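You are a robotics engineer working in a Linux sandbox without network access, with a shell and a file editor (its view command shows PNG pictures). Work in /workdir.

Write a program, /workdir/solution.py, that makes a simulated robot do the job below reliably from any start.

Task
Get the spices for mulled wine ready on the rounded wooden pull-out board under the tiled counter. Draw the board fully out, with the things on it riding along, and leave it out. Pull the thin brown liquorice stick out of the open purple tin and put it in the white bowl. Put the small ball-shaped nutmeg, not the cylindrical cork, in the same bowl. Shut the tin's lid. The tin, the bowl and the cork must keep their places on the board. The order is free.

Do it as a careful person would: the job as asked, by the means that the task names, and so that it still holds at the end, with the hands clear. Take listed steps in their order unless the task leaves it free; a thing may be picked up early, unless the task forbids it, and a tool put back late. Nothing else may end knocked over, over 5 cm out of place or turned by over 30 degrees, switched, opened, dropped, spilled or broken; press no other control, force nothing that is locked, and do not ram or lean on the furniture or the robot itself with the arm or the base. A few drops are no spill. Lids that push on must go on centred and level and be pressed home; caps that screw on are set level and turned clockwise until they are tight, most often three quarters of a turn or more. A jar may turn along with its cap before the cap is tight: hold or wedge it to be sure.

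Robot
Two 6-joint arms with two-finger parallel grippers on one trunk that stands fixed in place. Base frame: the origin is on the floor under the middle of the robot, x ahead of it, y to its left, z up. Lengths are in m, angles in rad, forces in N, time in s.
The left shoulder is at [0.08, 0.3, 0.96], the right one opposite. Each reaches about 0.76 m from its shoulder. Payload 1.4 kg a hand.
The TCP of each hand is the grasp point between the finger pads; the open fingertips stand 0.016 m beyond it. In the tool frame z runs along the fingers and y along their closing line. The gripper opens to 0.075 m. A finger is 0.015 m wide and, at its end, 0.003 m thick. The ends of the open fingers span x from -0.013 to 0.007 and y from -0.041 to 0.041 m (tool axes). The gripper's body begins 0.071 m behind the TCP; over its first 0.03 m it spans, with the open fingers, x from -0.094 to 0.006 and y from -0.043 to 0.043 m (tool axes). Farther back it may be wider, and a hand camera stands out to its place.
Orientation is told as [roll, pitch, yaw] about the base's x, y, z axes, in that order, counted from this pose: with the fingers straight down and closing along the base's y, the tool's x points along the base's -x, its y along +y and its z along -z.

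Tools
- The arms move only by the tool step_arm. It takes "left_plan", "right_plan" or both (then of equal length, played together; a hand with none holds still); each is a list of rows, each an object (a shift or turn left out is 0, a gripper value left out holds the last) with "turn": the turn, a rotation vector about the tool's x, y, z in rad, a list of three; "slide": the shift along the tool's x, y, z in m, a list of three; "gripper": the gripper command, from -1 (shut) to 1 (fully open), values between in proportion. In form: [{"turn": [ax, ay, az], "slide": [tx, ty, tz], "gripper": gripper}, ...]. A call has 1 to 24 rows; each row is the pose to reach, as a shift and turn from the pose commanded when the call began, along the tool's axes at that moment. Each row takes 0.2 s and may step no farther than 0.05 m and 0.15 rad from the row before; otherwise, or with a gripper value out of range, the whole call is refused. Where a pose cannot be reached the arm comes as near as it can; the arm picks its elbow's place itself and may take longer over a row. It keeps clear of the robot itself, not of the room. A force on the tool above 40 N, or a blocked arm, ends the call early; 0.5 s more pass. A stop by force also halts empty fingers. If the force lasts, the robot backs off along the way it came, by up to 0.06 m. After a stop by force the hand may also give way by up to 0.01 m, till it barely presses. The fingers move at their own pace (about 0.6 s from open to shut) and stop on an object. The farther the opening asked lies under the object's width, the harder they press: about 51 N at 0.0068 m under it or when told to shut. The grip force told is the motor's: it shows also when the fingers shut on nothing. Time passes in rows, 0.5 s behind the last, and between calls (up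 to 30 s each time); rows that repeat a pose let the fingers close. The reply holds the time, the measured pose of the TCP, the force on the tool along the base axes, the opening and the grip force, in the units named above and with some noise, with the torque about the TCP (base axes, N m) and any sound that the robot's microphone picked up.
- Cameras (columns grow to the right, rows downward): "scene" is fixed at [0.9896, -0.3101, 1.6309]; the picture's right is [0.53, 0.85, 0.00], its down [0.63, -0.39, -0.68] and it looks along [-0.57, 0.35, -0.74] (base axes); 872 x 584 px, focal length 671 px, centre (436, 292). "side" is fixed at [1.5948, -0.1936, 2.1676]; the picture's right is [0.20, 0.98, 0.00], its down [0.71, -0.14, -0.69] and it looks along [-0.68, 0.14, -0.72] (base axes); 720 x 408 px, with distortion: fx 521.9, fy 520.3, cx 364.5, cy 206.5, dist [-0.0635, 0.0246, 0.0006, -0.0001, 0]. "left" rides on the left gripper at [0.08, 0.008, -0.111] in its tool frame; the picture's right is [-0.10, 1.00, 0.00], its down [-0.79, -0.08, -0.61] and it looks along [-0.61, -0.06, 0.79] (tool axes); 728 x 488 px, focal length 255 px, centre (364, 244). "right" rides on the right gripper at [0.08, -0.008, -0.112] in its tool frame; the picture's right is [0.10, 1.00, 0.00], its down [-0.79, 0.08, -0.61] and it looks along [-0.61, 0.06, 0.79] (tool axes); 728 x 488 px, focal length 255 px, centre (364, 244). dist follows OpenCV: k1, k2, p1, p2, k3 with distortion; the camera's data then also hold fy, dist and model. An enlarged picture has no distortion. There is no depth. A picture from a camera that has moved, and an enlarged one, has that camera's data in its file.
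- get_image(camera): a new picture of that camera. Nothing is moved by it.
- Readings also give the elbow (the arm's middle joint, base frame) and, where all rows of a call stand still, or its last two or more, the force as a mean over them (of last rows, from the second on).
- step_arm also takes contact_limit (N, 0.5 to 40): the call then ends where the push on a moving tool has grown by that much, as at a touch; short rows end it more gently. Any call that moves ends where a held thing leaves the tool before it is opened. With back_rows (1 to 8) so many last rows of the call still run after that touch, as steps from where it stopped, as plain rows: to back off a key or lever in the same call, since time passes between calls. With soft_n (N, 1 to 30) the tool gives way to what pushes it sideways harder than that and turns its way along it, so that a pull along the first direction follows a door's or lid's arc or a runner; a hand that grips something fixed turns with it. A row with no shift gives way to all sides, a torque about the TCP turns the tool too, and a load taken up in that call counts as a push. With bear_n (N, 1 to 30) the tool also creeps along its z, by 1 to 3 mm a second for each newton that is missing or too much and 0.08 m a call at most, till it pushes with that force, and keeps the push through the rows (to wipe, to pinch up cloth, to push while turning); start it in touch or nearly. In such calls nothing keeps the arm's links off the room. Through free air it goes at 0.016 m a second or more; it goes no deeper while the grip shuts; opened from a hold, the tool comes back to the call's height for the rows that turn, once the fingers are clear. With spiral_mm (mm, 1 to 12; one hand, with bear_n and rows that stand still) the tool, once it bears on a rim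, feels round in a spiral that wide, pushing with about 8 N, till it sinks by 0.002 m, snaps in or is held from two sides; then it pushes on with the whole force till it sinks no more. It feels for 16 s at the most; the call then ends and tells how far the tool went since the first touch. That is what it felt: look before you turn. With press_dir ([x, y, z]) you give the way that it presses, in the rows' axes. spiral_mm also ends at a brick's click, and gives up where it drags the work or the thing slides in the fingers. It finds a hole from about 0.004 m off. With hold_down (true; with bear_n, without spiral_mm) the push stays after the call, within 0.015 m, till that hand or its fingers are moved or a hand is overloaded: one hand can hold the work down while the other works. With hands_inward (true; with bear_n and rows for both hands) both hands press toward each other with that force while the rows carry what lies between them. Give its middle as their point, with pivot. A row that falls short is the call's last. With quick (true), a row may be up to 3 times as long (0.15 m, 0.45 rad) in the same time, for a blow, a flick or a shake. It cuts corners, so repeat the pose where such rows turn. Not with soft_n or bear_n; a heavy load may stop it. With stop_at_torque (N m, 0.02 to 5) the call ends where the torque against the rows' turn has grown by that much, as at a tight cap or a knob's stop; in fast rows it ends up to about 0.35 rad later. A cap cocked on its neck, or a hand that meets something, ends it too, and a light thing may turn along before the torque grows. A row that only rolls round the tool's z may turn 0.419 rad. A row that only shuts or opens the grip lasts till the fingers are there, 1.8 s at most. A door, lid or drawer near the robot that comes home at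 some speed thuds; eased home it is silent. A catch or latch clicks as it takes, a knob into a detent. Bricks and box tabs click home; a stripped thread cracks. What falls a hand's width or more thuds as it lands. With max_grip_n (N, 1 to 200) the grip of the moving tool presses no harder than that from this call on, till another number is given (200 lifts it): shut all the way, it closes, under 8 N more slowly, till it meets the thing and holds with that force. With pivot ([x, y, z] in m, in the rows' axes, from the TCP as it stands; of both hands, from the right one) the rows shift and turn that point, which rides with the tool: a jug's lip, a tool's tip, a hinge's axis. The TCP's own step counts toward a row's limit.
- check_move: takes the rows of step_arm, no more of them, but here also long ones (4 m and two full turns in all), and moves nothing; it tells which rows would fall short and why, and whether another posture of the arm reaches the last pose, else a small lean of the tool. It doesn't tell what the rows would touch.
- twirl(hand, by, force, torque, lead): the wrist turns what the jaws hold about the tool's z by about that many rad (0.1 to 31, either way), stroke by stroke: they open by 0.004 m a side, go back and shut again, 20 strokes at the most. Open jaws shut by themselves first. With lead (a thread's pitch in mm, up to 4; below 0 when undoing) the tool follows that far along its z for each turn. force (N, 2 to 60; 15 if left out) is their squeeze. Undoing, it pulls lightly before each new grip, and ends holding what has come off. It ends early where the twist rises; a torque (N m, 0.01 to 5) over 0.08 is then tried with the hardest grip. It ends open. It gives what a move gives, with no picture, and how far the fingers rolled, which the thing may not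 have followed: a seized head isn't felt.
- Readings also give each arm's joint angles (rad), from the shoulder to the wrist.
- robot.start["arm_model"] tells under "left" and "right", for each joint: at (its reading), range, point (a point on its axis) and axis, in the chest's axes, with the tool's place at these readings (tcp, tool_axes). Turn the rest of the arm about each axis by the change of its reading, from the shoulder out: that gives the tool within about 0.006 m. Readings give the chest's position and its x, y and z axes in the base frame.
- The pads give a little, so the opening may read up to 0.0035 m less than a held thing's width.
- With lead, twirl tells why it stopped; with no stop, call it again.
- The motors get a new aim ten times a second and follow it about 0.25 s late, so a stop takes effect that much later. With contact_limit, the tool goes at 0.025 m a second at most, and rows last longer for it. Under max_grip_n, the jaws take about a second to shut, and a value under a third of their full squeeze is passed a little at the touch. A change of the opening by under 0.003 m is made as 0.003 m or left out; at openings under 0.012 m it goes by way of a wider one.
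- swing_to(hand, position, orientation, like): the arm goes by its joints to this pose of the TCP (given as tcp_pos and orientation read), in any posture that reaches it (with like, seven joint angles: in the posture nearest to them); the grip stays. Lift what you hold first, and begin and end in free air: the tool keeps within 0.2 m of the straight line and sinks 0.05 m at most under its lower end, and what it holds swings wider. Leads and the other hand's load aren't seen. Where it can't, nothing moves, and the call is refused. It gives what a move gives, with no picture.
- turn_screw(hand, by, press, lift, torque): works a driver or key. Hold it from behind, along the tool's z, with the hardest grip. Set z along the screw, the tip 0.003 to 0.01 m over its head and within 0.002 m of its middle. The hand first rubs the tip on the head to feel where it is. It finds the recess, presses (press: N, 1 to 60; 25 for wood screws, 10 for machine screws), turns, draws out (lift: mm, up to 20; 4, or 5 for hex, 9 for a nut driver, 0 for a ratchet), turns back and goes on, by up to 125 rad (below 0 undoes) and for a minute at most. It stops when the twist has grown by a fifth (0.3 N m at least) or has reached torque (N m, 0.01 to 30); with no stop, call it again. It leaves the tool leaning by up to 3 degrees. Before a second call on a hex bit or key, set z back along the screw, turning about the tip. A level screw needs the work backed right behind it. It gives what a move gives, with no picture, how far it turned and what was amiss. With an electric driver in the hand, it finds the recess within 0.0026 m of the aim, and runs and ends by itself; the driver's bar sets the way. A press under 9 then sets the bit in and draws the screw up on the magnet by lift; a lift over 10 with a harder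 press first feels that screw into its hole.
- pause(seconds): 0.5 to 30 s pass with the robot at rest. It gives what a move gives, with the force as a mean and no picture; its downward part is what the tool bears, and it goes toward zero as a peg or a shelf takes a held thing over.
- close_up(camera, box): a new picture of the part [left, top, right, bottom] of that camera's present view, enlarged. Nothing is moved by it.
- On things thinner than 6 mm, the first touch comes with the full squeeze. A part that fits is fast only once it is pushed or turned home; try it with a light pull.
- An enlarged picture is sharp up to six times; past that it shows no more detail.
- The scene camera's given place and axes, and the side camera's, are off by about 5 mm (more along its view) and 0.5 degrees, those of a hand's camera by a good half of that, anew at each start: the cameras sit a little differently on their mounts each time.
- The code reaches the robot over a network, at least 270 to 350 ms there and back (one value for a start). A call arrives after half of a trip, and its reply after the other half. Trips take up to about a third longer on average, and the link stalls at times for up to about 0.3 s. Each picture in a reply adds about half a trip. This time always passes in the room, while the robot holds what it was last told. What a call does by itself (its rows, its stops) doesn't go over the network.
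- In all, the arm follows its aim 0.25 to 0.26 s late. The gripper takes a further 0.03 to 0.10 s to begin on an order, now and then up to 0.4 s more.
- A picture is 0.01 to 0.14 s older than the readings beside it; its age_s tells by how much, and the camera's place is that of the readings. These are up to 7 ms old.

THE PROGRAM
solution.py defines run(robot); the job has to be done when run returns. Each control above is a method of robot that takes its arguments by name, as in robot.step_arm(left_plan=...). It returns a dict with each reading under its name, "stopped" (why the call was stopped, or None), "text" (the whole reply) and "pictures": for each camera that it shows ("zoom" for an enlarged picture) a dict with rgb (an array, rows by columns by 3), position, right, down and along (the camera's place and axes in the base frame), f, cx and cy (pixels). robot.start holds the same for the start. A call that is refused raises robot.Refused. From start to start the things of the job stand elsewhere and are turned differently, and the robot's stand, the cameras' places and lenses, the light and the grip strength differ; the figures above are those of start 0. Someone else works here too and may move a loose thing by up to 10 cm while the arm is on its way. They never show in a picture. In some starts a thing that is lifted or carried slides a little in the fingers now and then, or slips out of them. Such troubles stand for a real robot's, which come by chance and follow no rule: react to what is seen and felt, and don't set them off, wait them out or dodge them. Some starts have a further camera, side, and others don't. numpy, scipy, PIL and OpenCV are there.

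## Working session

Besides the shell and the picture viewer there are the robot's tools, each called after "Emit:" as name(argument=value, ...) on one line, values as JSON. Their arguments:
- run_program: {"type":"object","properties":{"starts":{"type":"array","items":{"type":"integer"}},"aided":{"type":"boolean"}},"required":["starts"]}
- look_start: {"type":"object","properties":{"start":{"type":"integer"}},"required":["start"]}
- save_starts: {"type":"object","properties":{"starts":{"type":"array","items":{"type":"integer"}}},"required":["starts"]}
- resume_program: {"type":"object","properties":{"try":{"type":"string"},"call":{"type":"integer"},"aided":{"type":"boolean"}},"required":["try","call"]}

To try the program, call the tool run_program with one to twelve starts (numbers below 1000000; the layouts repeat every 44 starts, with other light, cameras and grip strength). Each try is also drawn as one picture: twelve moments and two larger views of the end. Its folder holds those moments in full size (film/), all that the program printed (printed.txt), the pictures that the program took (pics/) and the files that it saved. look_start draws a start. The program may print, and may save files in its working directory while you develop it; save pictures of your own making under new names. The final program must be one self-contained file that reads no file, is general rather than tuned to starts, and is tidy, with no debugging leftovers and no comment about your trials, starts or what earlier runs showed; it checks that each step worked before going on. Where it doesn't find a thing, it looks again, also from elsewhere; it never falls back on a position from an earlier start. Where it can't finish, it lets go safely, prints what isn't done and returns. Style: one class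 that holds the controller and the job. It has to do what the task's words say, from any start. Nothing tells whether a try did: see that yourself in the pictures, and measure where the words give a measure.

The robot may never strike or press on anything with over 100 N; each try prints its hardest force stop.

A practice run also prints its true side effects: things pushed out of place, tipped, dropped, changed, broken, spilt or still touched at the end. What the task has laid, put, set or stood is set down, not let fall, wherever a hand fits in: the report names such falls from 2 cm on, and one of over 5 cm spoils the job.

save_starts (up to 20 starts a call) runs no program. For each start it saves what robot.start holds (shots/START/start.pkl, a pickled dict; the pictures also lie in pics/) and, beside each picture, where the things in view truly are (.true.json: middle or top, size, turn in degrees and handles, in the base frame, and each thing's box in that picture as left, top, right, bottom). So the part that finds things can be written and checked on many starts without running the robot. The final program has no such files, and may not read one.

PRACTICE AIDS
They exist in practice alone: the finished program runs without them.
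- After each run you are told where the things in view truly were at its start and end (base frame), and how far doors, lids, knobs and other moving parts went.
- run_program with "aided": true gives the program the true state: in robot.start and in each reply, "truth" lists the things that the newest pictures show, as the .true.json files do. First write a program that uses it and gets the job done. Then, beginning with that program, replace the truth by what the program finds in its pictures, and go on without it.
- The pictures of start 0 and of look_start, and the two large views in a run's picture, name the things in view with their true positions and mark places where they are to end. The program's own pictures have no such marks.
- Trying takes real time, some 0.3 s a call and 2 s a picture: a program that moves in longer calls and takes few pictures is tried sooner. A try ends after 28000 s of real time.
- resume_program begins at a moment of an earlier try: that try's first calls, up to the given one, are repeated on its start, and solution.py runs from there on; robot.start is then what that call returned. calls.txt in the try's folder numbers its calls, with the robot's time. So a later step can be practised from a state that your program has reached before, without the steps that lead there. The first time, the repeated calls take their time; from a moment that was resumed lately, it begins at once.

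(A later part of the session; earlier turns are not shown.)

Emit:
resume_program(try="075_start361", call=177, aided=true)

```text
start 361: the program ran to its end; ended at 318 s after 0 calls; force stops 0; side effects: none; picture: runs/077_start361/film.png
truly, at the start (base frame, m): pull-out board middle [0.834, 0.179, 0.786], slid to 0.05 (shut 0.0, open 0.2); liquorice root middle [0.569, 0.159, 0.809], turned -45.0 degrees; soup bowl middle [0.641, -0.048, 0.83], turned 41.0 degrees; nutmeg middle [0.535, 0.078, 0.809], turned -46.0 degrees; sweet tin lid middle [0.518, 0.108, 0.918], turned to 110.0 degrees (shut 0.0, open 110.0); sweet tin middle [0.573, 0.163, 0.832], turned 135.0 degrees
truly, at the end (base frame, m): pull-out board middle [0.728, 0.073, 0.786], slid to 0.1999 (shut 0.0, open 0.2); liquorice root middle [0.426, -0.06, 0.805], turned -48.0 degrees; soup bowl middle [0.535, -0.154, 0.83], turned 41.0 degrees; nutmeg middle [0.532, -0.159, 0.813], turned -48.0 degrees; sweet tin lid middle [0.468, 0.057, 0.868], turned to -0.0 degrees (shut 0.0, open 110.0); sweet tin middle [0.468, 0.057, 0.832], turned 135.0 degrees; cork middle [0.658, -0.106, 0.821], turned -45.0 degrees; spark button middle [0.226, 0.841, 0.916], slid to -0.0 (shut 0.0, open 0.004)
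truly, parts that move: pull-out board slides from 0 (shut) to 200 (open) mm: 50 at the start, 50 to 200 on the way, 199.9 at the end; sweet tin lid turns from 0 (shut) to 110 (open) degrees: 110 at the start, -0 to 110 on the way, -0 at the end; spark button slides from 0 (shut) to 4 (open) mm: -0 at the start, -0 to -0 on the way, -0 at the end
{'right_tcp_pos': [0.4271, -0.0593, 0.8815], 'right_orientation': [-0.063, -0.245, 2.29], 'right_gripper_width': 0.0255}
```

Emit:
resume_program(try="075_start361", call=182, aided=true)

```text
start 361: the program ran to its end; ended at 327 s after 0 calls; force stops 0; side effects: pull board is still touched; liquorice is still touched; picture: runs/078_start361/film.png
truly, at the start (base frame, m): pull-out board middle [0.834, 0.179, 0.786], slid to 0.05 (shut 0.0, open 0.2); liquorice root middle [0.569, 0.159, 0.809], turned -45.0 degrees; soup bowl middle [0.641, -0.048, 0.83], turned 41.0 degrees; nutmeg middle [0.535, 0.078, 0.809], turned -46.0 degrees; sweet tin lid middle [0.518, 0.108, 0.918], turned to 110.0 degrees (shut 0.0, open 110.0); sweet tin middle [0.573, 0.163, 0.832], turned 135.0 degrees
truly, at the end (base frame, m): pull-out board middle [0.728, 0.073, 0.786], slid to 0.1999 (shut 0.0, open 0.2); liquorice root middle [0.444, -0.084, 0.805], turned -49.0 degrees; soup bowl middle [0.535, -0.154, 0.83], turned 41.0 degrees; nutmeg middle [0.532, -0.159, 0.813], turned -48.0 degrees; sweet tin lid middle [0.468, 0.057, 0.868], turned to -0.0 degrees (shut 0.0, open 110.0); sweet tin middle [0.468, 0.057, 0.832], turned 135.0 degrees; cork middle [0.658, -0.106, 0.821], turned -45.0 degrees; spark button middle [0.226, 0.841, 0.916], slid to -0.0 (shut 0.0, open 0.004)
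truly, parts that move: pull-out board slides from 0 (shut) to 200 (open) mm: 50 at the start, 50 to 199.9 on the way, 199.9 at the end; sweet tin lid turns from 0 (shut) to 110 (open) degrees: 110 at the start, -0 to 110 on the way, -0 at the end; spark button slides from 0 (shut) to 4 (open) mm: -0 at the start, -0 to -0 on the way, -0 at the end
{'right_tcp_pos': [0.4261, -0.0574, 0.8191], 'right_orientation': [-0.058, -0.255, 2.286], 'right_gripper_width': 0.0092}
```

```bash
cp /workdir/dev/n/job_v17.py /workdir/solution.py
```

```text
(no output)
```

```bash
cd /workdir; cmp solution.py dev/n/job.py && cmp solution.py dev/n/job_v17.py && echo same; wc solution.py; ls; ls dev/n
```

```text
same
 1295  8430 70570 solution.py
dev
pics
runs
shots
solution.py
start0
__pycache__
cache
cc1.py
cc2.py
cc3.py
cc4.py
cc5.py
core.py
cs.pkl
cs.py
dims.py
e.py
e1.py
e10.py
e11.py
e12.py
e2.py
e3.py
e4.py
e5.py
e6.py
e7.py
e8.py
e9.py
ed.py
ev.pkl
ev.py
ev10.py
ev11.py
ev12.py
ev12_0.pkl
ev12_1.pkl
ev13.py
ev14.py
ev15.py
ev16.py
ev2.py
ev3.py
ev4.py
ev5.py
ev6.py
ev7.py
ev8.py
ev9.py
ev_job.pkl
ev_job_v6.pkl
ex.py
exs.py
fg.py
fg2.py
fg3.py
gb.py
gm.py
hq.pkl
hq.py
hq.txt
hq2.py
hv.py
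job.py
job_v0.py
job_v1.py
job_v10.py
job_v11.py
job_v12.py
job_v13.py
job_v14.py
job_v15.py
job_v16.py
job_v17.py
job_v2.py
job_v3.py
job_v4.py
job_v5.py
job_v6.py
job_v7.py
job_v8.py
job_v9.py
l2.py
lab.py
lab2.py
lg.py
mv.py
o1.txt
o2.txt
o9a.pkl
o9b.pkl
og.py
p9.py
pp.py
prep.py
q1.py
q2.py
q3.py
q4.py
q5.py
q6.py
rep.py
s1.py
s2.py
s3.py
s4.py
s5.py
s6.py
sh.py
sh2.py
snap.py
stub.py
sv.py
sv2.py
t1.py
t10.py
t11.py
t12.py
t13.py
t1b.py
t2.py
t3.py
t4.py
t5.py
t6.py
t7.py
t8.py
t9.py
u1.py
u10.py
u11.py
u12.py
u13.py
u14.pkl
u14.py
u15.py
u16.py
u2.py
u2a.pkl
u3.py
u4.py
u5.py
u6.py
u7.py
u8.py
u9.py
var.py
w1.py
w10.py
w2.py
w3.py
w4.py
w5.py
w6.py
w7.pkl
w7.py
w8.py
w9.py
wrap.py
```

```bash
cd /workdir; sed -n 1,450p solution.py
```

```text
"""Gets the spices for mulled wine ready on the pull-out board.

The scene camera places models of the counter, the board, the tin and the bowl. Each hand's camera is matched
to the same models, which tells how the arm's joints differ from their readings. All grips and paths are then
chosen by reach and by clearance from these models. Poses are 4 x 4 matrices; lengths are in m, angles in rad.
"""
from itertools import product

import cv2
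import numpy as np
from numpy.linalg import inv, norm
from scipy.ndimage import map_coordinates
from scipy.spatial import ConvexHull
from scipy.spatial.transform import Rotation

X, Y, Z = np.eye(3)
HANDS, VESSELS = ("right", "left"), ("tin", "bowl")
JOINTS = [0, 1, 3, 4, 5, 6]
PARKED, REACHING = np.array([[-0.55, -0.1, 1.9, 1.1, 1.57, 0.0], [0.3, 0.6, 1.6, 0.3, 1.4, 0.0]])
ELBOW_STRAIGHT, ELBOW_BENT = 0.28, 0.8
JOINT_RESERVE = np.array([0.04, 0.04, 0.16, 0.04, 0.15, 0.04])
JOINT_DOUBT = np.r_[np.radians([1.2, 1.5, 1.5, 3, 2, 2]), 0.008, 0.008, 0.004]
JOINT_PLAY = np.r_[np.radians([0.15, 0.15, 0.15, 0.4, 0.4, 0.5]), 0, 0, 0]

# Sections through the hand, in tool axes: z, least x, greatest x, and the thickness or the half width.
FINGER = [(0.016, -0.003, 0.004, 0.004), (-0.015, -0.025, 0.006, 0.0086), (-0.052, -0.049, 0.006, 0.024),
          (-0.071, -0.092, 0.006, 0.024)]
HAND_BLOCKS = [[(-0.071, -0.094, 0.006, 0.044), (-0.105, -0.094, 0.006, 0.044)],
               [(-0.105, -0.074, -0.014, 0.03), (-0.19, -0.074, -0.014, 0.03)],
               [(-0.106, -0.014, 0.065, 0.01), (-0.126, -0.014, 0.065, 0.01)],
               [(-0.1, 0.065, 0.1, 0.022), (-0.135, 0.065, 0.1, 0.022)]]
LINK_RADIUS, FULLY_OPEN = 0.05, 0.075
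PAD_MIDDLE, PAD_LEEWAY = np.array([-0.001, 0]), np.array([0.0035, 0.006])

# The furniture and the vessels. Their frames lie in the board's top, with x toward the board's front.
BOARD_TOP, BOARD_THICKNESS, BOARD_FRONT = 0.8, 0.028, np.array([0.277, 0.315])
BOARD_OUT = 0.18
COUNTER_HEIGHTS = (0.05, 0.1)
TIN_HALF, TIN_HEIGHT, TIN_FLOOR = np.array([0.055, 0.07]), 0.064, 0.004
HINGE, LID_THICKNESS, LID_OPEN = np.array([0.056, 0, 0.066]), 0.004, np.radians(110)
CLASP = np.array([[-0.066, -0.009, 0.002], [-0.066, 0.009, 0.002]])
BOWL_PROFILE = [(0.035, 0), (0.048, 0.012), (0.064, 0.03), (0.071, 0.046), (0.075, 0.061)]
BOWL_RADIUS, BOWL_HEIGHT, BOWL_DEPTH = 0.073, 0.061, 0.057
BOWL_PINCH, BOWL_FLARE = np.array([0.071, 0, 0.053]), 0.3

# The loose things as capsules along their frame's x: half length and radius; then the opening that takes them.
CAPSULES = {"stick": (0.0375, 0.005), "nutmeg": (0.001, 0.0105), "cork": (0.011, 0.0115)}
OPENINGS = {"stick": 0.026, "nutmeg": 0.046, "bowl": 0.032}
TILTS = np.radians([0, 7, 14, 21, 28, 34, 39, 43, 46, 48, 50, 57])

PURPLE, GREY, WOOD, WHITE, TILED = range(5)
HUES = {"tin": PURPLE, "bowl": WHITE, "board": WOOD, "counter": TILED}
# The ways in which a surface may outshine a brown thing on it, as weights of log red, green and blue.
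BACKDROPS = {"tin": [(2.5, -9, 7)], "bowl": [(0, 0, 2.5)], "board": [(4.5, 0, 0), (1.5, 6, -7.5)]}
# The evidence that a thing needs on each surface, and how much less will do where it is known to lie.
NEEDED = {"stick": {"tin": 0.35, "bowl": 0.3, "board": 0.48}, "nutmeg": {"tin": 0.52, "bowl": 0.3, "board": 0.45},
          "cork": {"board": 0.35}}
KNOWN = 0.13


def pose(place=(0, 0, 0), axes=np.eye(3)):
    place = np.asarray(place, float)
    frame = np.zeros(np.broadcast_shapes(place.shape[:-1], axes.shape[:-2]) + (4, 4))
    frame[..., :3, :3], frame[..., :3, 3], frame[..., 3, 3] = axes, place, 1
    return frame


def turn(axis, angle):
    vector = np.asarray(angle, float)[..., None] * axis
    return pose(axes=Rotation.from_rotvec(vector.reshape(-1, 3)).as_matrix().reshape(vector.shape + (3,)))


def turn_vector(frame):
    return Rotation.from_matrix(frame[..., :3, :3].reshape(-1, 3, 3)).as_rotvec().reshape(frame.shape[:-2] + (3,))


def pointing(heading, tilt, lean=0.0):
    """Tool axes with the fingers tilted from straight down toward a heading, the camera behind them."""
    return turn(Z, heading) @ turn(Y, np.pi - np.asarray(tilt)) @ turn(X, lean)


def apply(frame, points):
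    return points @ frame[..., :3, :3].swapaxes(-1, -2) + frame[..., None, :3, 3]


def unit(vector):
    return vector / (norm(vector, axis=-1, keepdims=True) + 1e-12)


def least_step(slopes, miss):
    """The damped least-squares step that makes up for a miss."""
    return np.linalg.solve(slopes @ slopes.swapaxes(-1, -2) + 1e-4 * np.eye(6), slopes @ miss[..., None])[..., 0]


def strain(joints):
    """How near an arm is to a stretched elbow or a straight wrist, where its friction reads as a large force."""
    return np.maximum(ELBOW_BENT - joints[..., 2], 0) + np.maximum(0.4 - np.sin(joints[..., 4]), 0)


def grid(*values):
    """All combinations of the values, one to a row."""
    return np.stack(np.meshgrid(*values, indexing="ij"), -1).reshape(-1, len(values)).astype(float)


def resample(path, strides, count):
    """A path with steps of these lengths, cut anew into so many even steps."""
    run = np.append(0, np.cumsum(strides))
    return np.stack([np.interp(np.linspace(0, run[-1], count + 1), run, values) for values in path.T], 1)


def lathe(profile, count=36):
    """Points on the rings (radius, height) of a round thing."""
    angle = np.linspace(0, 2 * np.pi, count, endpoint=False)
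    return np.vstack([np.c_[r * np.cos(angle), r * np.sin(angle), np.full(count, z)] for r, z in profile])


def rounded_box(half, heights, radius=0.0065):
    corners = grid((-1, 1), (-1, 1), heights) * np.append(half - radius, 1)
    return (corners[:, None] + lathe([(radius, 0)], 8)).reshape(-1, 3)


def swell(points, radius):
    """Points round a ball at each of these points."""
    return (points[:, None] + radius * lathe([(0.6, -0.8), (1, 0), (0.6, 0.8)], 8)).reshape(-1, 3)


def box_distance(points, centre, half):
    beyond = np.abs(points - centre) - half
    return norm(np.maximum(beyond, 0), axis=-1) + np.minimum(beyond.max(-1), 0)


def hull_distance(points, corners):
    """At least how far points are from a convex part."""
    planes = np.unique(ConvexHull(corners).equations.round(6), axis=0)
    return np.maximum.reduce([points @ plane[:3] + plane[3] for plane in planes])


def border(half, height):
    """Points round a level rectangle."""
    share = np.linspace(-1, 1, 15)
    return np.vstack([grid(share, (-1, 1), [1]), grid((-1, 1), share, [1])]) * [*half, height]


def skin(corners, spacing):
    """Points all over a block that is given by its eight corners."""
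    corners = corners.reshape(2, 2, 2, 3)
    for axis in range(3):
        length = norm(np.diff(corners, axis=axis), axis=-1).max()
        share = np.linspace(0, 1, int(length / spacing) + 2)
        corners = np.moveaxis(np.tensordot(np.c_[1 - share, share], corners, (1, axis)), 0, axis)
    outer = np.ones(corners.shape[:3], bool)
    outer[1:-1, 1:-1, 1:-1] = False
    return corners[outer]


def finger_blocks(opening):
    return [np.array([(x, side * (opening / 2 + y), z) for z, x0, x1, thick in FINGER[k:k + 2]
                      for x in (x0, x1) for y in (0, thick)]) for k in range(3) for side in (1, -1)]


def hand_blocks():
    return [np.array([(x, y, z) for z, x0, x1, half in block for x in (x0, x1) for y in (-half, half)])
            for block in HAND_BLOCKS]


def make_view(picture):
    """A picture as its camera, its log colours and a map for each hue."""
    logs = np.log(cv2.GaussianBlur(picture["rgb"].astype(np.float32), (0, 0), 0.8) + 12)
    red, green, blue = np.moveaxis(logs, -1, 0)
    purple = np.clip(np.minimum(red + blue - 2 * green, 2 * (red - green) + 0.1), -0.1, 0.6)
    wood = np.maximum(green - blue, 0)
    axes = np.stack([picture[key] for key in ("right", "down", "along")], 1)
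    return {"frame": pose(picture["position"], axes), "f": picture["f"], "logs": logs, "matched": True,
            "centre": np.array([picture["cx"], picture["cy"]]) - 0.5, "clear": np.ones(red.shape, bool),
            "hues": np.stack([purple, np.minimum(blue - red, 0), wood, blue / 2, blue / 8 - 0.7 * wood])}


def project(view, points):
    local = (points - view["frame"][:3, 3]) @ view["frame"][:3, :3]
    return local[..., :2] / np.maximum(local[..., 2:], 0.005) * view["f"] + view["centre"]


def sample(image, pixels, layer=None):
    where = [pixels[..., 1], pixels[..., 0]]
    if layer is not None:
        where.insert(0, np.broadcast_to(layer, pixels.shape[:-1]))
    return map_coordinates(image, where, order=0 if image.dtype == bool else 1)


def cover(view, parts, grow=0):
    """The pixels that these convex parts cover."""
    mask = np.zeros(view["clear"].shape, np.uint8)
    for part in parts:
        part = part[(part - view["frame"][:3, 3]) @ view["frame"][:3, 2] > 0.005]
        if len(part) > 2:
            cv2.fillConvexPoly(mask, cv2.convexHull(np.round(project(view, part)).astype(np.int32)), 1)
    return cv2.dilate(mask, np.ones((2 * grow + 1,) * 2, np.uint8)) > 0


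def outline(view, parts, hues, others=()):
    """Points on the outline of convex parts, their outward normals in the picture, and their hues."""
    found, middle = [], np.array(view["clear"].shape[::-1]) / 2
    for k, (part, hue) in enumerate(zip(parts, hues)):
        pixels = project(view, part)
        ring = cv2.convexHull(pixels.astype(np.float32), returnPoints=False)[:, 0]
        ring = np.append(ring, ring[0])
        sides = np.diff(pixels[ring], axis=0)
        run = np.append(0, np.cumsum(norm(sides, axis=1)))
        marks = np.arange(0, run[-1], 5)
        points = np.stack([np.interp(marks, run, values) for values in part[ring].T], 1)
        normals = unit(sides[np.searchsorted(run, marks, "right") - 1, ::-1] * [1, -1])
        at = project(view, points)
        keep = ~sample(cover(view, [*parts[:k], *parts[k + 1:], *others], 2), at)
        keep &= (np.abs(at - middle) < middle + 60).all(1)
        found.append((points[keep], normals[keep], np.full(keep.sum(), hue)))
    return [np.concatenate(column) for column in zip(*found)]


def contrast(view, pixels, normals, hues, reach):
    """By how much the hue drops across these edge points, and which of them are in sight."""
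    inner, outer = pixels - reach * normals, pixels + reach * normals
    seen = sample(view["clear"], inner) & sample(view["clear"], outer)
    return (sample(view["hues"], inner, hues) - sample(view["hues"], outer, hues)) * seen, seen


class Job:
    """The controller of both arms, and the job."""

    def __init__(self, robot):
        self.robot, self.state = robot, robot.start
        self.random = np.random.default_rng(0)
        self.chest = pose(self.state["chest position"], np.transpose(self.state["chest axes"]))
        self.fixed_cameras = [name for name in ("scene", "side") if name in robot.start["pictures"]]
        self.camera_shift = {name: np.zeros(3) for name in robot.start["pictures"]}
        self.error = {hand: np.zeros(9) for hand in HANDS}
        self.doubt = {hand: np.diag(JOINT_DOUBT ** 2) for hand in HANDS}
        self.frames = {}
        self.places = {}
        self.things = {}
        self.whereabouts = {"stick": "tin", "nutmeg": "board", "cork": "board"}
        self.laid = {}  # For each thing that has been lifted: where it was then set down, if it was.
        self.relays = {"stick": 0, "nutmeg": 0}
        self.lid = LID_OPEN
        self.drawn = None
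        self.held = None
        self.working = None

    # Kinematics

    def joints(self, hand):
        return np.array(self.state[hand + "_joint angles"])[JOINTS]

    def opening(self, hand):
        return self.state[hand + "_gripper_width"]

    def chain(self, hand, joints, corrected=True):
        """The tool's pose, and a point on each joint's axis with that axis."""
        model, error = self.robot.start["arm_model"][hand], self.error[hand] * corrected
        frame = np.broadcast_to(pose(error[6:]) @ self.chest, joints.shape[:-1] + (4, 4))
        points, axes = [], []
        for k, index in enumerate(JOINTS):
            point, axis = np.array(model["point"][index]), unit(np.array(model["axis"][index]))
            points.append(frame[..., :3, :3] @ point + frame[..., :3, 3])
            axes.append(frame[..., :3, :3] @ axis)
            frame = frame @ pose(point) @ turn(axis, joints[..., k] + error[k] - model["at"][index]) @ pose(-point)
        return frame @ pose(model["tcp"], np.transpose(model["tool_axes"])), np.stack(points, -2), np.stack(axes, -2)

    def tool(self, hand):
        return self.chain(hand, self.joints(hand))[0]

    def base(self, hand):
        return self.chain(hand, PARKED)[1][0]

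    def limits(self, hand):
        low, high = np.array(self.robot.start["arm_model"][hand]["range"])[JOINTS].T
        low[2] = ELBOW_STRAIGHT
        return low, high

    def solve(self, hand, tools, guess):
        """The joint angles that come nearest to tool poses, and what they have to spare (below 0: out of reach)."""
        low, high = self.limits(hand)
        joints = np.broadcast_to(guess, tools.shape[:-2] + (6,))
        for _ in range(16):
            tool, points, axes = self.chain(hand, joints)
            miss = np.concatenate([(tools - tool)[..., :3, 3], 0.2 * turn_vector(tools @ tool.swapaxes(-1, -2))], -1)
            if np.abs(miss).max() < 1e-4:
                break
            slopes = np.concatenate([np.cross(axes, tool[..., None, :3, 3] - points), 0.2 * axes], -1)
            step = least_step(slopes, miss)
            stuck = np.where(step < 0, joints <= low, joints >= high)
            step = least_step(slopes * ~stuck[..., None], miss)
            joints = np.clip(joints + step / np.maximum(2 * np.abs(step).max(-1, keepdims=True), 1), low, high)
        slack = (np.minimum(joints - low, high - joints) - JOINT_RESERVE).min(-1)
        return joints, np.where(norm(miss, axis=-1) < 1e-3, slack, -1)

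    # The models of the room and of the arms

    def lid_frame(self):
        return self.frames["tin"] @ pose(HINGE) @ turn(Y, self.lid) @ pose(-TIN_HALF[0] * X)

    def parts(self, *names):
        """The convex parts of those named things that have been found; an open lid comes last."""
        board = lathe([(1, 0), (1, -BOARD_THICKNESS)], 72) * np.append(BOARD_FRONT, 1)
        height = TIN_HEIGHT if self.lid else HINGE[2] + LID_THICKNESS
        shapes = {"tin": rounded_box(TIN_HALF, (0, height)), "bowl": lathe(BOWL_PROFILE),
                  "board": np.vstack([board[board[:, 0] >= 0], board[board[:, 0] >= 0] * [0, 1, 1] - 0.15 * X]),
                  "counter": grid((-0.3, 0), np.linspace(-0.5, 0.5, 11), COUNTER_HEIGHTS)}
        parts = [apply(self.frames[name], shapes[name]) for name in names if name in self.frames]
        if "tin" in names and "tin" in self.frames and self.lid:
            parts.append(apply(self.lid_frame(), rounded_box(TIN_HALF, (0, LID_THICKNESS))))
        return parts

    def arm_parts(self, hand):
        tool, points, _ = self.chain(hand, self.joints(hand))
        links = [swell(points[k:k + 2], LINK_RADIUS) for k in range(1, 5)]
        return [apply(tool, block) for block in finger_blocks(self.opening(hand)) + hand_blocks()], links

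    def inside_edge(self, points):
        """How far points lie within the board's edge, seen from above."""
        local = apply(inv(self.frames["board"]), points)[..., :2]
        return (1 - norm(np.maximum(local, [0, -np.inf]) / BOARD_FRONT, axis=-1)) * BOARD_FRONT.mean()

    def thing_distance(self, name, points):
        half, radius = CAPSULES[name]
        return box_distance(apply(inv(self.things[name]), points), 0, half * X) - radius

    def distance(self, points):
        """How far points are from the nearest obstacle."""
        tin, bowl, counter = (apply(inv(self.frames[name]), points) for name in ("tin", "bowl", "counter"))
        lid = apply(inv(self.lid_frame()), points)
        across, above = norm(bowl[..., :2], axis=-1), bowl[..., 2] - BOWL_HEIGHT
        gaps = [np.maximum(box_distance(tin, 0, [*TIN_HALF + 0.002, TIN_HEIGHT]),
                           -box_distance(tin, (TIN_FLOOR + 1) * Z, [*TIN_HALF - 0.002, 1])),
                box_distance(lid, LID_THICKNESS / 2 * Z, [*TIN_HALF, LID_THICKNESS / 2]),
                np.where(above > 0, np.hypot(across - BOWL_RADIUS, above),
                         np.abs(np.hypot(across / BOWL_RADIUS, above / BOWL_DEPTH) - 1) * 0.065) - 0.003,
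                np.maximum(-self.inside_edge(points), np.abs(tin[..., 2] + BOARD_THICKNESS / 2) - BOARD_THICKNESS / 2),
                box_distance(counter, [-1, 0, -1], [1, 2, 1 + COUNTER_HEIGHTS[1]]),
                box_distance(points - self.chest[:3, 3], [0, 0, -0.5], [0.14, 0.44, 0.425])]
        return np.min(gaps + [self.thing_distance(name, points) for name in self.things], axis=0)

    def rims(self):
        """Points on the edges that may poke into the hand, and their radii."""
        rims = [(apply(self.frames["tin"], border(TIN_HALF, TIN_HEIGHT - 0.001)), 0.001),
                (apply(self.lid_frame(), np.vstack([border(TIN_HALF, LID_THICKNESS / 2), CLASP])), LID_THICKNESS / 2),
                (apply(self.frames["bowl"], lathe([(BOWL_RADIUS, BOWL_HEIGHT - 0.002)], 40)), 0.003)]
        rims += [(apply(frame, self.spine(name)), CAPSULES[name][1]) for name, frame in self.things.items()]
        return np.vstack([points for points, _ in rims]), np.hstack([[radius] * len(points) for points, radius in rims])

    def clearance(self, hand, joints, opening, touching=False):
        """How far the arm stays from all obstacles. When touching, the fingertips and their load don't count."""
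        blocks = (finger_blocks(opening) + hand_blocks())[2 * touching:]
        tool, pivots, _ = self.chain(hand, joints)
        rims, radii = self.rims()
        rims, share = apply(inv(tool), rims), np.linspace(0.3, 1, 6)[:, None]
        elbow, wrist, knuckle = np.split(pivots[..., 2:5, :], 3, -2)
        forearm = np.concatenate([elbow + share * (wrist - elbow), knuckle], -2)
        gaps = [self.distance(apply(tool, np.vstack([skin(block, 0.04) for block in blocks]))),
                self.distance(forearm) - LINK_RADIUS, *(hull_distance(rims, block) - radii for block in blocks)]
        if self.held and not touching:
            name, grasp = self.held
            gaps.append(self.distance(apply(tool @ grasp, self.spine(name))) - CAPSULES[name][1])
        return np.min([gap.min(-1) for gap in gaps], axis=0)

    @staticmethod
    def spine(name):
        return np.outer(np.linspace(-1, 1, 9), CAPSULES[name][0] * X)

    def rest_height(self, name, where, frames):
        """The height of a thing's middle when it lies there."""
        half, radius = CAPSULES[name]
        if where == "bowl":
            ends = apply(inv(self.frames["bowl"]) @ frames, self.spine(name))
            across = np.minimum(norm(ends[..., :2], axis=-1).max(-1) / (BOWL_RADIUS - 0.003 - radius), 1)
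            return BOARD_TOP + BOWL_HEIGHT - (BOWL_DEPTH - 0.003 - radius) * np.sqrt(1 - across ** 2)
        if where == "tin":
            return BOARD_TOP + radius + (TIN_FLOOR if self.lid > 0.5 else HINGE[2] + LID_THICKNESS)
        return BOARD_TOP + radius + half * (name == "cork")

    # Planning

    def choose(self, hand, routes, bonus, opening, enough=0.015, touching=True, least=0.0):
        """The best of these routes (rows of tool poses): its merit and its index.

        A route must be in reach and have the least clearance; more than enough brings no further merit.
        """
        best, order = (-np.inf, None), np.argsort(-bonus, kind="stable")
        for start in range(0, len(order), 150):
            some = order[start:start + 150]
            if best[0] > bonus[some[0]] + enough:
                break
            joints, slack = self.solve(hand, routes[some, 0], REACHING)
            some, joints = some[slack > 0], joints[slack > 0]
            if len(some):
                joints, slack = self.solve(hand, routes[some], joints[:, None])
                reached = slack.min(1) > 0
                some, joints, slack = some[reached], joints[reached], slack.min(1)[reached]
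            if len(some):
                gap = self.clearance(hand, joints, opening, touching).min(1)
                merit = bonus[some] + np.minimum(gap, enough) + 3 * np.minimum(gap - 0.006, 0)
                merit -= 0.015 * np.maximum(0.15 - slack, 0) + 1.5 * enough * strain(joints).max(1)
                merit[gap <= least] = -np.inf
                best = max(best, (merit.max(), some[merit.argmax()]), key=lambda choice: choice[0])
        return best

    def choose_hand(self, routes, bonus, opening):
        """The hand that does best on one of these routes, and that route's index, or None."""
        plans = {hand: self.choose(hand, routes, bonus - 0.01 * (hand == "left"), opening) for hand in HANDS}
        hand = max(HANDS, key=lambda arm: plans[arm][0])
        return hand, plans[hand][1]

    @staticmethod
    def from_above(tools, lift):
        """Routes down to these poses, a little aslant along the fingers."""
        upward = Z - 0.25 * tools[:, None, :3, 2] * [1, 1, 0]
        return pose(upward * lift * np.array([[1], [0.6], [0.3], [0]])) @ tools[:, None]

    def plan_grasp(self, hand, name, frame, where, tilts):
        """The merit of the best way down to a thing, and that route. A lean makes the grip shallower."""
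        if name == "stick":
            headings, leans, along = np.add.outer([0, np.pi], [-0.25, 0, 0.25]).ravel(), range(-3, 4), range(-2, 3)
        else:
            headings, leans, along = np.arange(24) * np.pi / 12, range(-1, 2), [0]
        heading, tilt, lean, along = (grid(headings, tilts, leans, along) * [1, 1, 0.14, 0.01]).T
        tools = frame @ pose(np.outer(along, X)) @ pointing(heading, tilt, lean) @ pose([0.004, 0, -0.008])
        tips = apply(tools, np.vstack(finger_blocks(OPENINGS[name])[:2]))[..., 2].min(1)
        tools[:, 2, 3] += frame[2, 3] - CAPSULES[name][1] - tips
        bonus = -0.008 * np.abs(tilt - 0.35) - 3.2 * CAPSULES[name][1] * np.abs(lean) - 0.1 * np.abs(along)
        bonus -= 0.012 * np.abs(np.sin(heading)) * (name == "stick")
        routes = self.from_above(tools, 0.08 if where == "tin" else 0.06)
        merit, k = self.choose(hand, routes, bonus, OPENINGS[name], least=-0.01)
        return merit, None if k is None else routes[k]

    def set_downs(self, name, frame, tool, where, spots):
        """Ways to set a thing down at these spots: its frames there, the tool's routes, and how plain each is."""
        pitches = (-0.2, 0, 0.2) if name == "stick" else np.linspace(-0.6, 0.6, 7)
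        index, yaw, pitch = grid(range(len(spots)), np.linspace(-np.pi, np.pi, 24, endpoint=False), pitches).T
        level = pose(spots[index.astype(int)]) @ turn(Z, yaw)
        frames = level @ pose(axes=frame[:3, :3])
        frames[:, 2, 3] = self.rest_height(name, where, frames)
        level[:, 2, 3] = frames[:, 2, 3] + 0.004 + CAPSULES[name][0] * np.abs(pitch)
        tools = level @ turn(tool[:3, 1], pitch) @ pose(-frame[:3, 3]) @ tool
        bonus = -0.001 * np.abs(yaw) - (0.025 if name == "stick" else 0.003) * np.abs(pitch)
        return frames, self.from_above(tools, 0.06), bonus

    def plan_into_bowl(self, hand, name, frame, tool):
        centre = self.frames["bowl"][:3, 3]
        spots = centre + np.vstack([0 * X, lathe([(0.018, 0)], 8)])
        frames, routes, bonus = self.set_downs(name, frame, tool, "bowl", spots)
        bonus -= 0.1 * norm((frames[:, :3, 3] - centre)[:, :2], axis=1)
```

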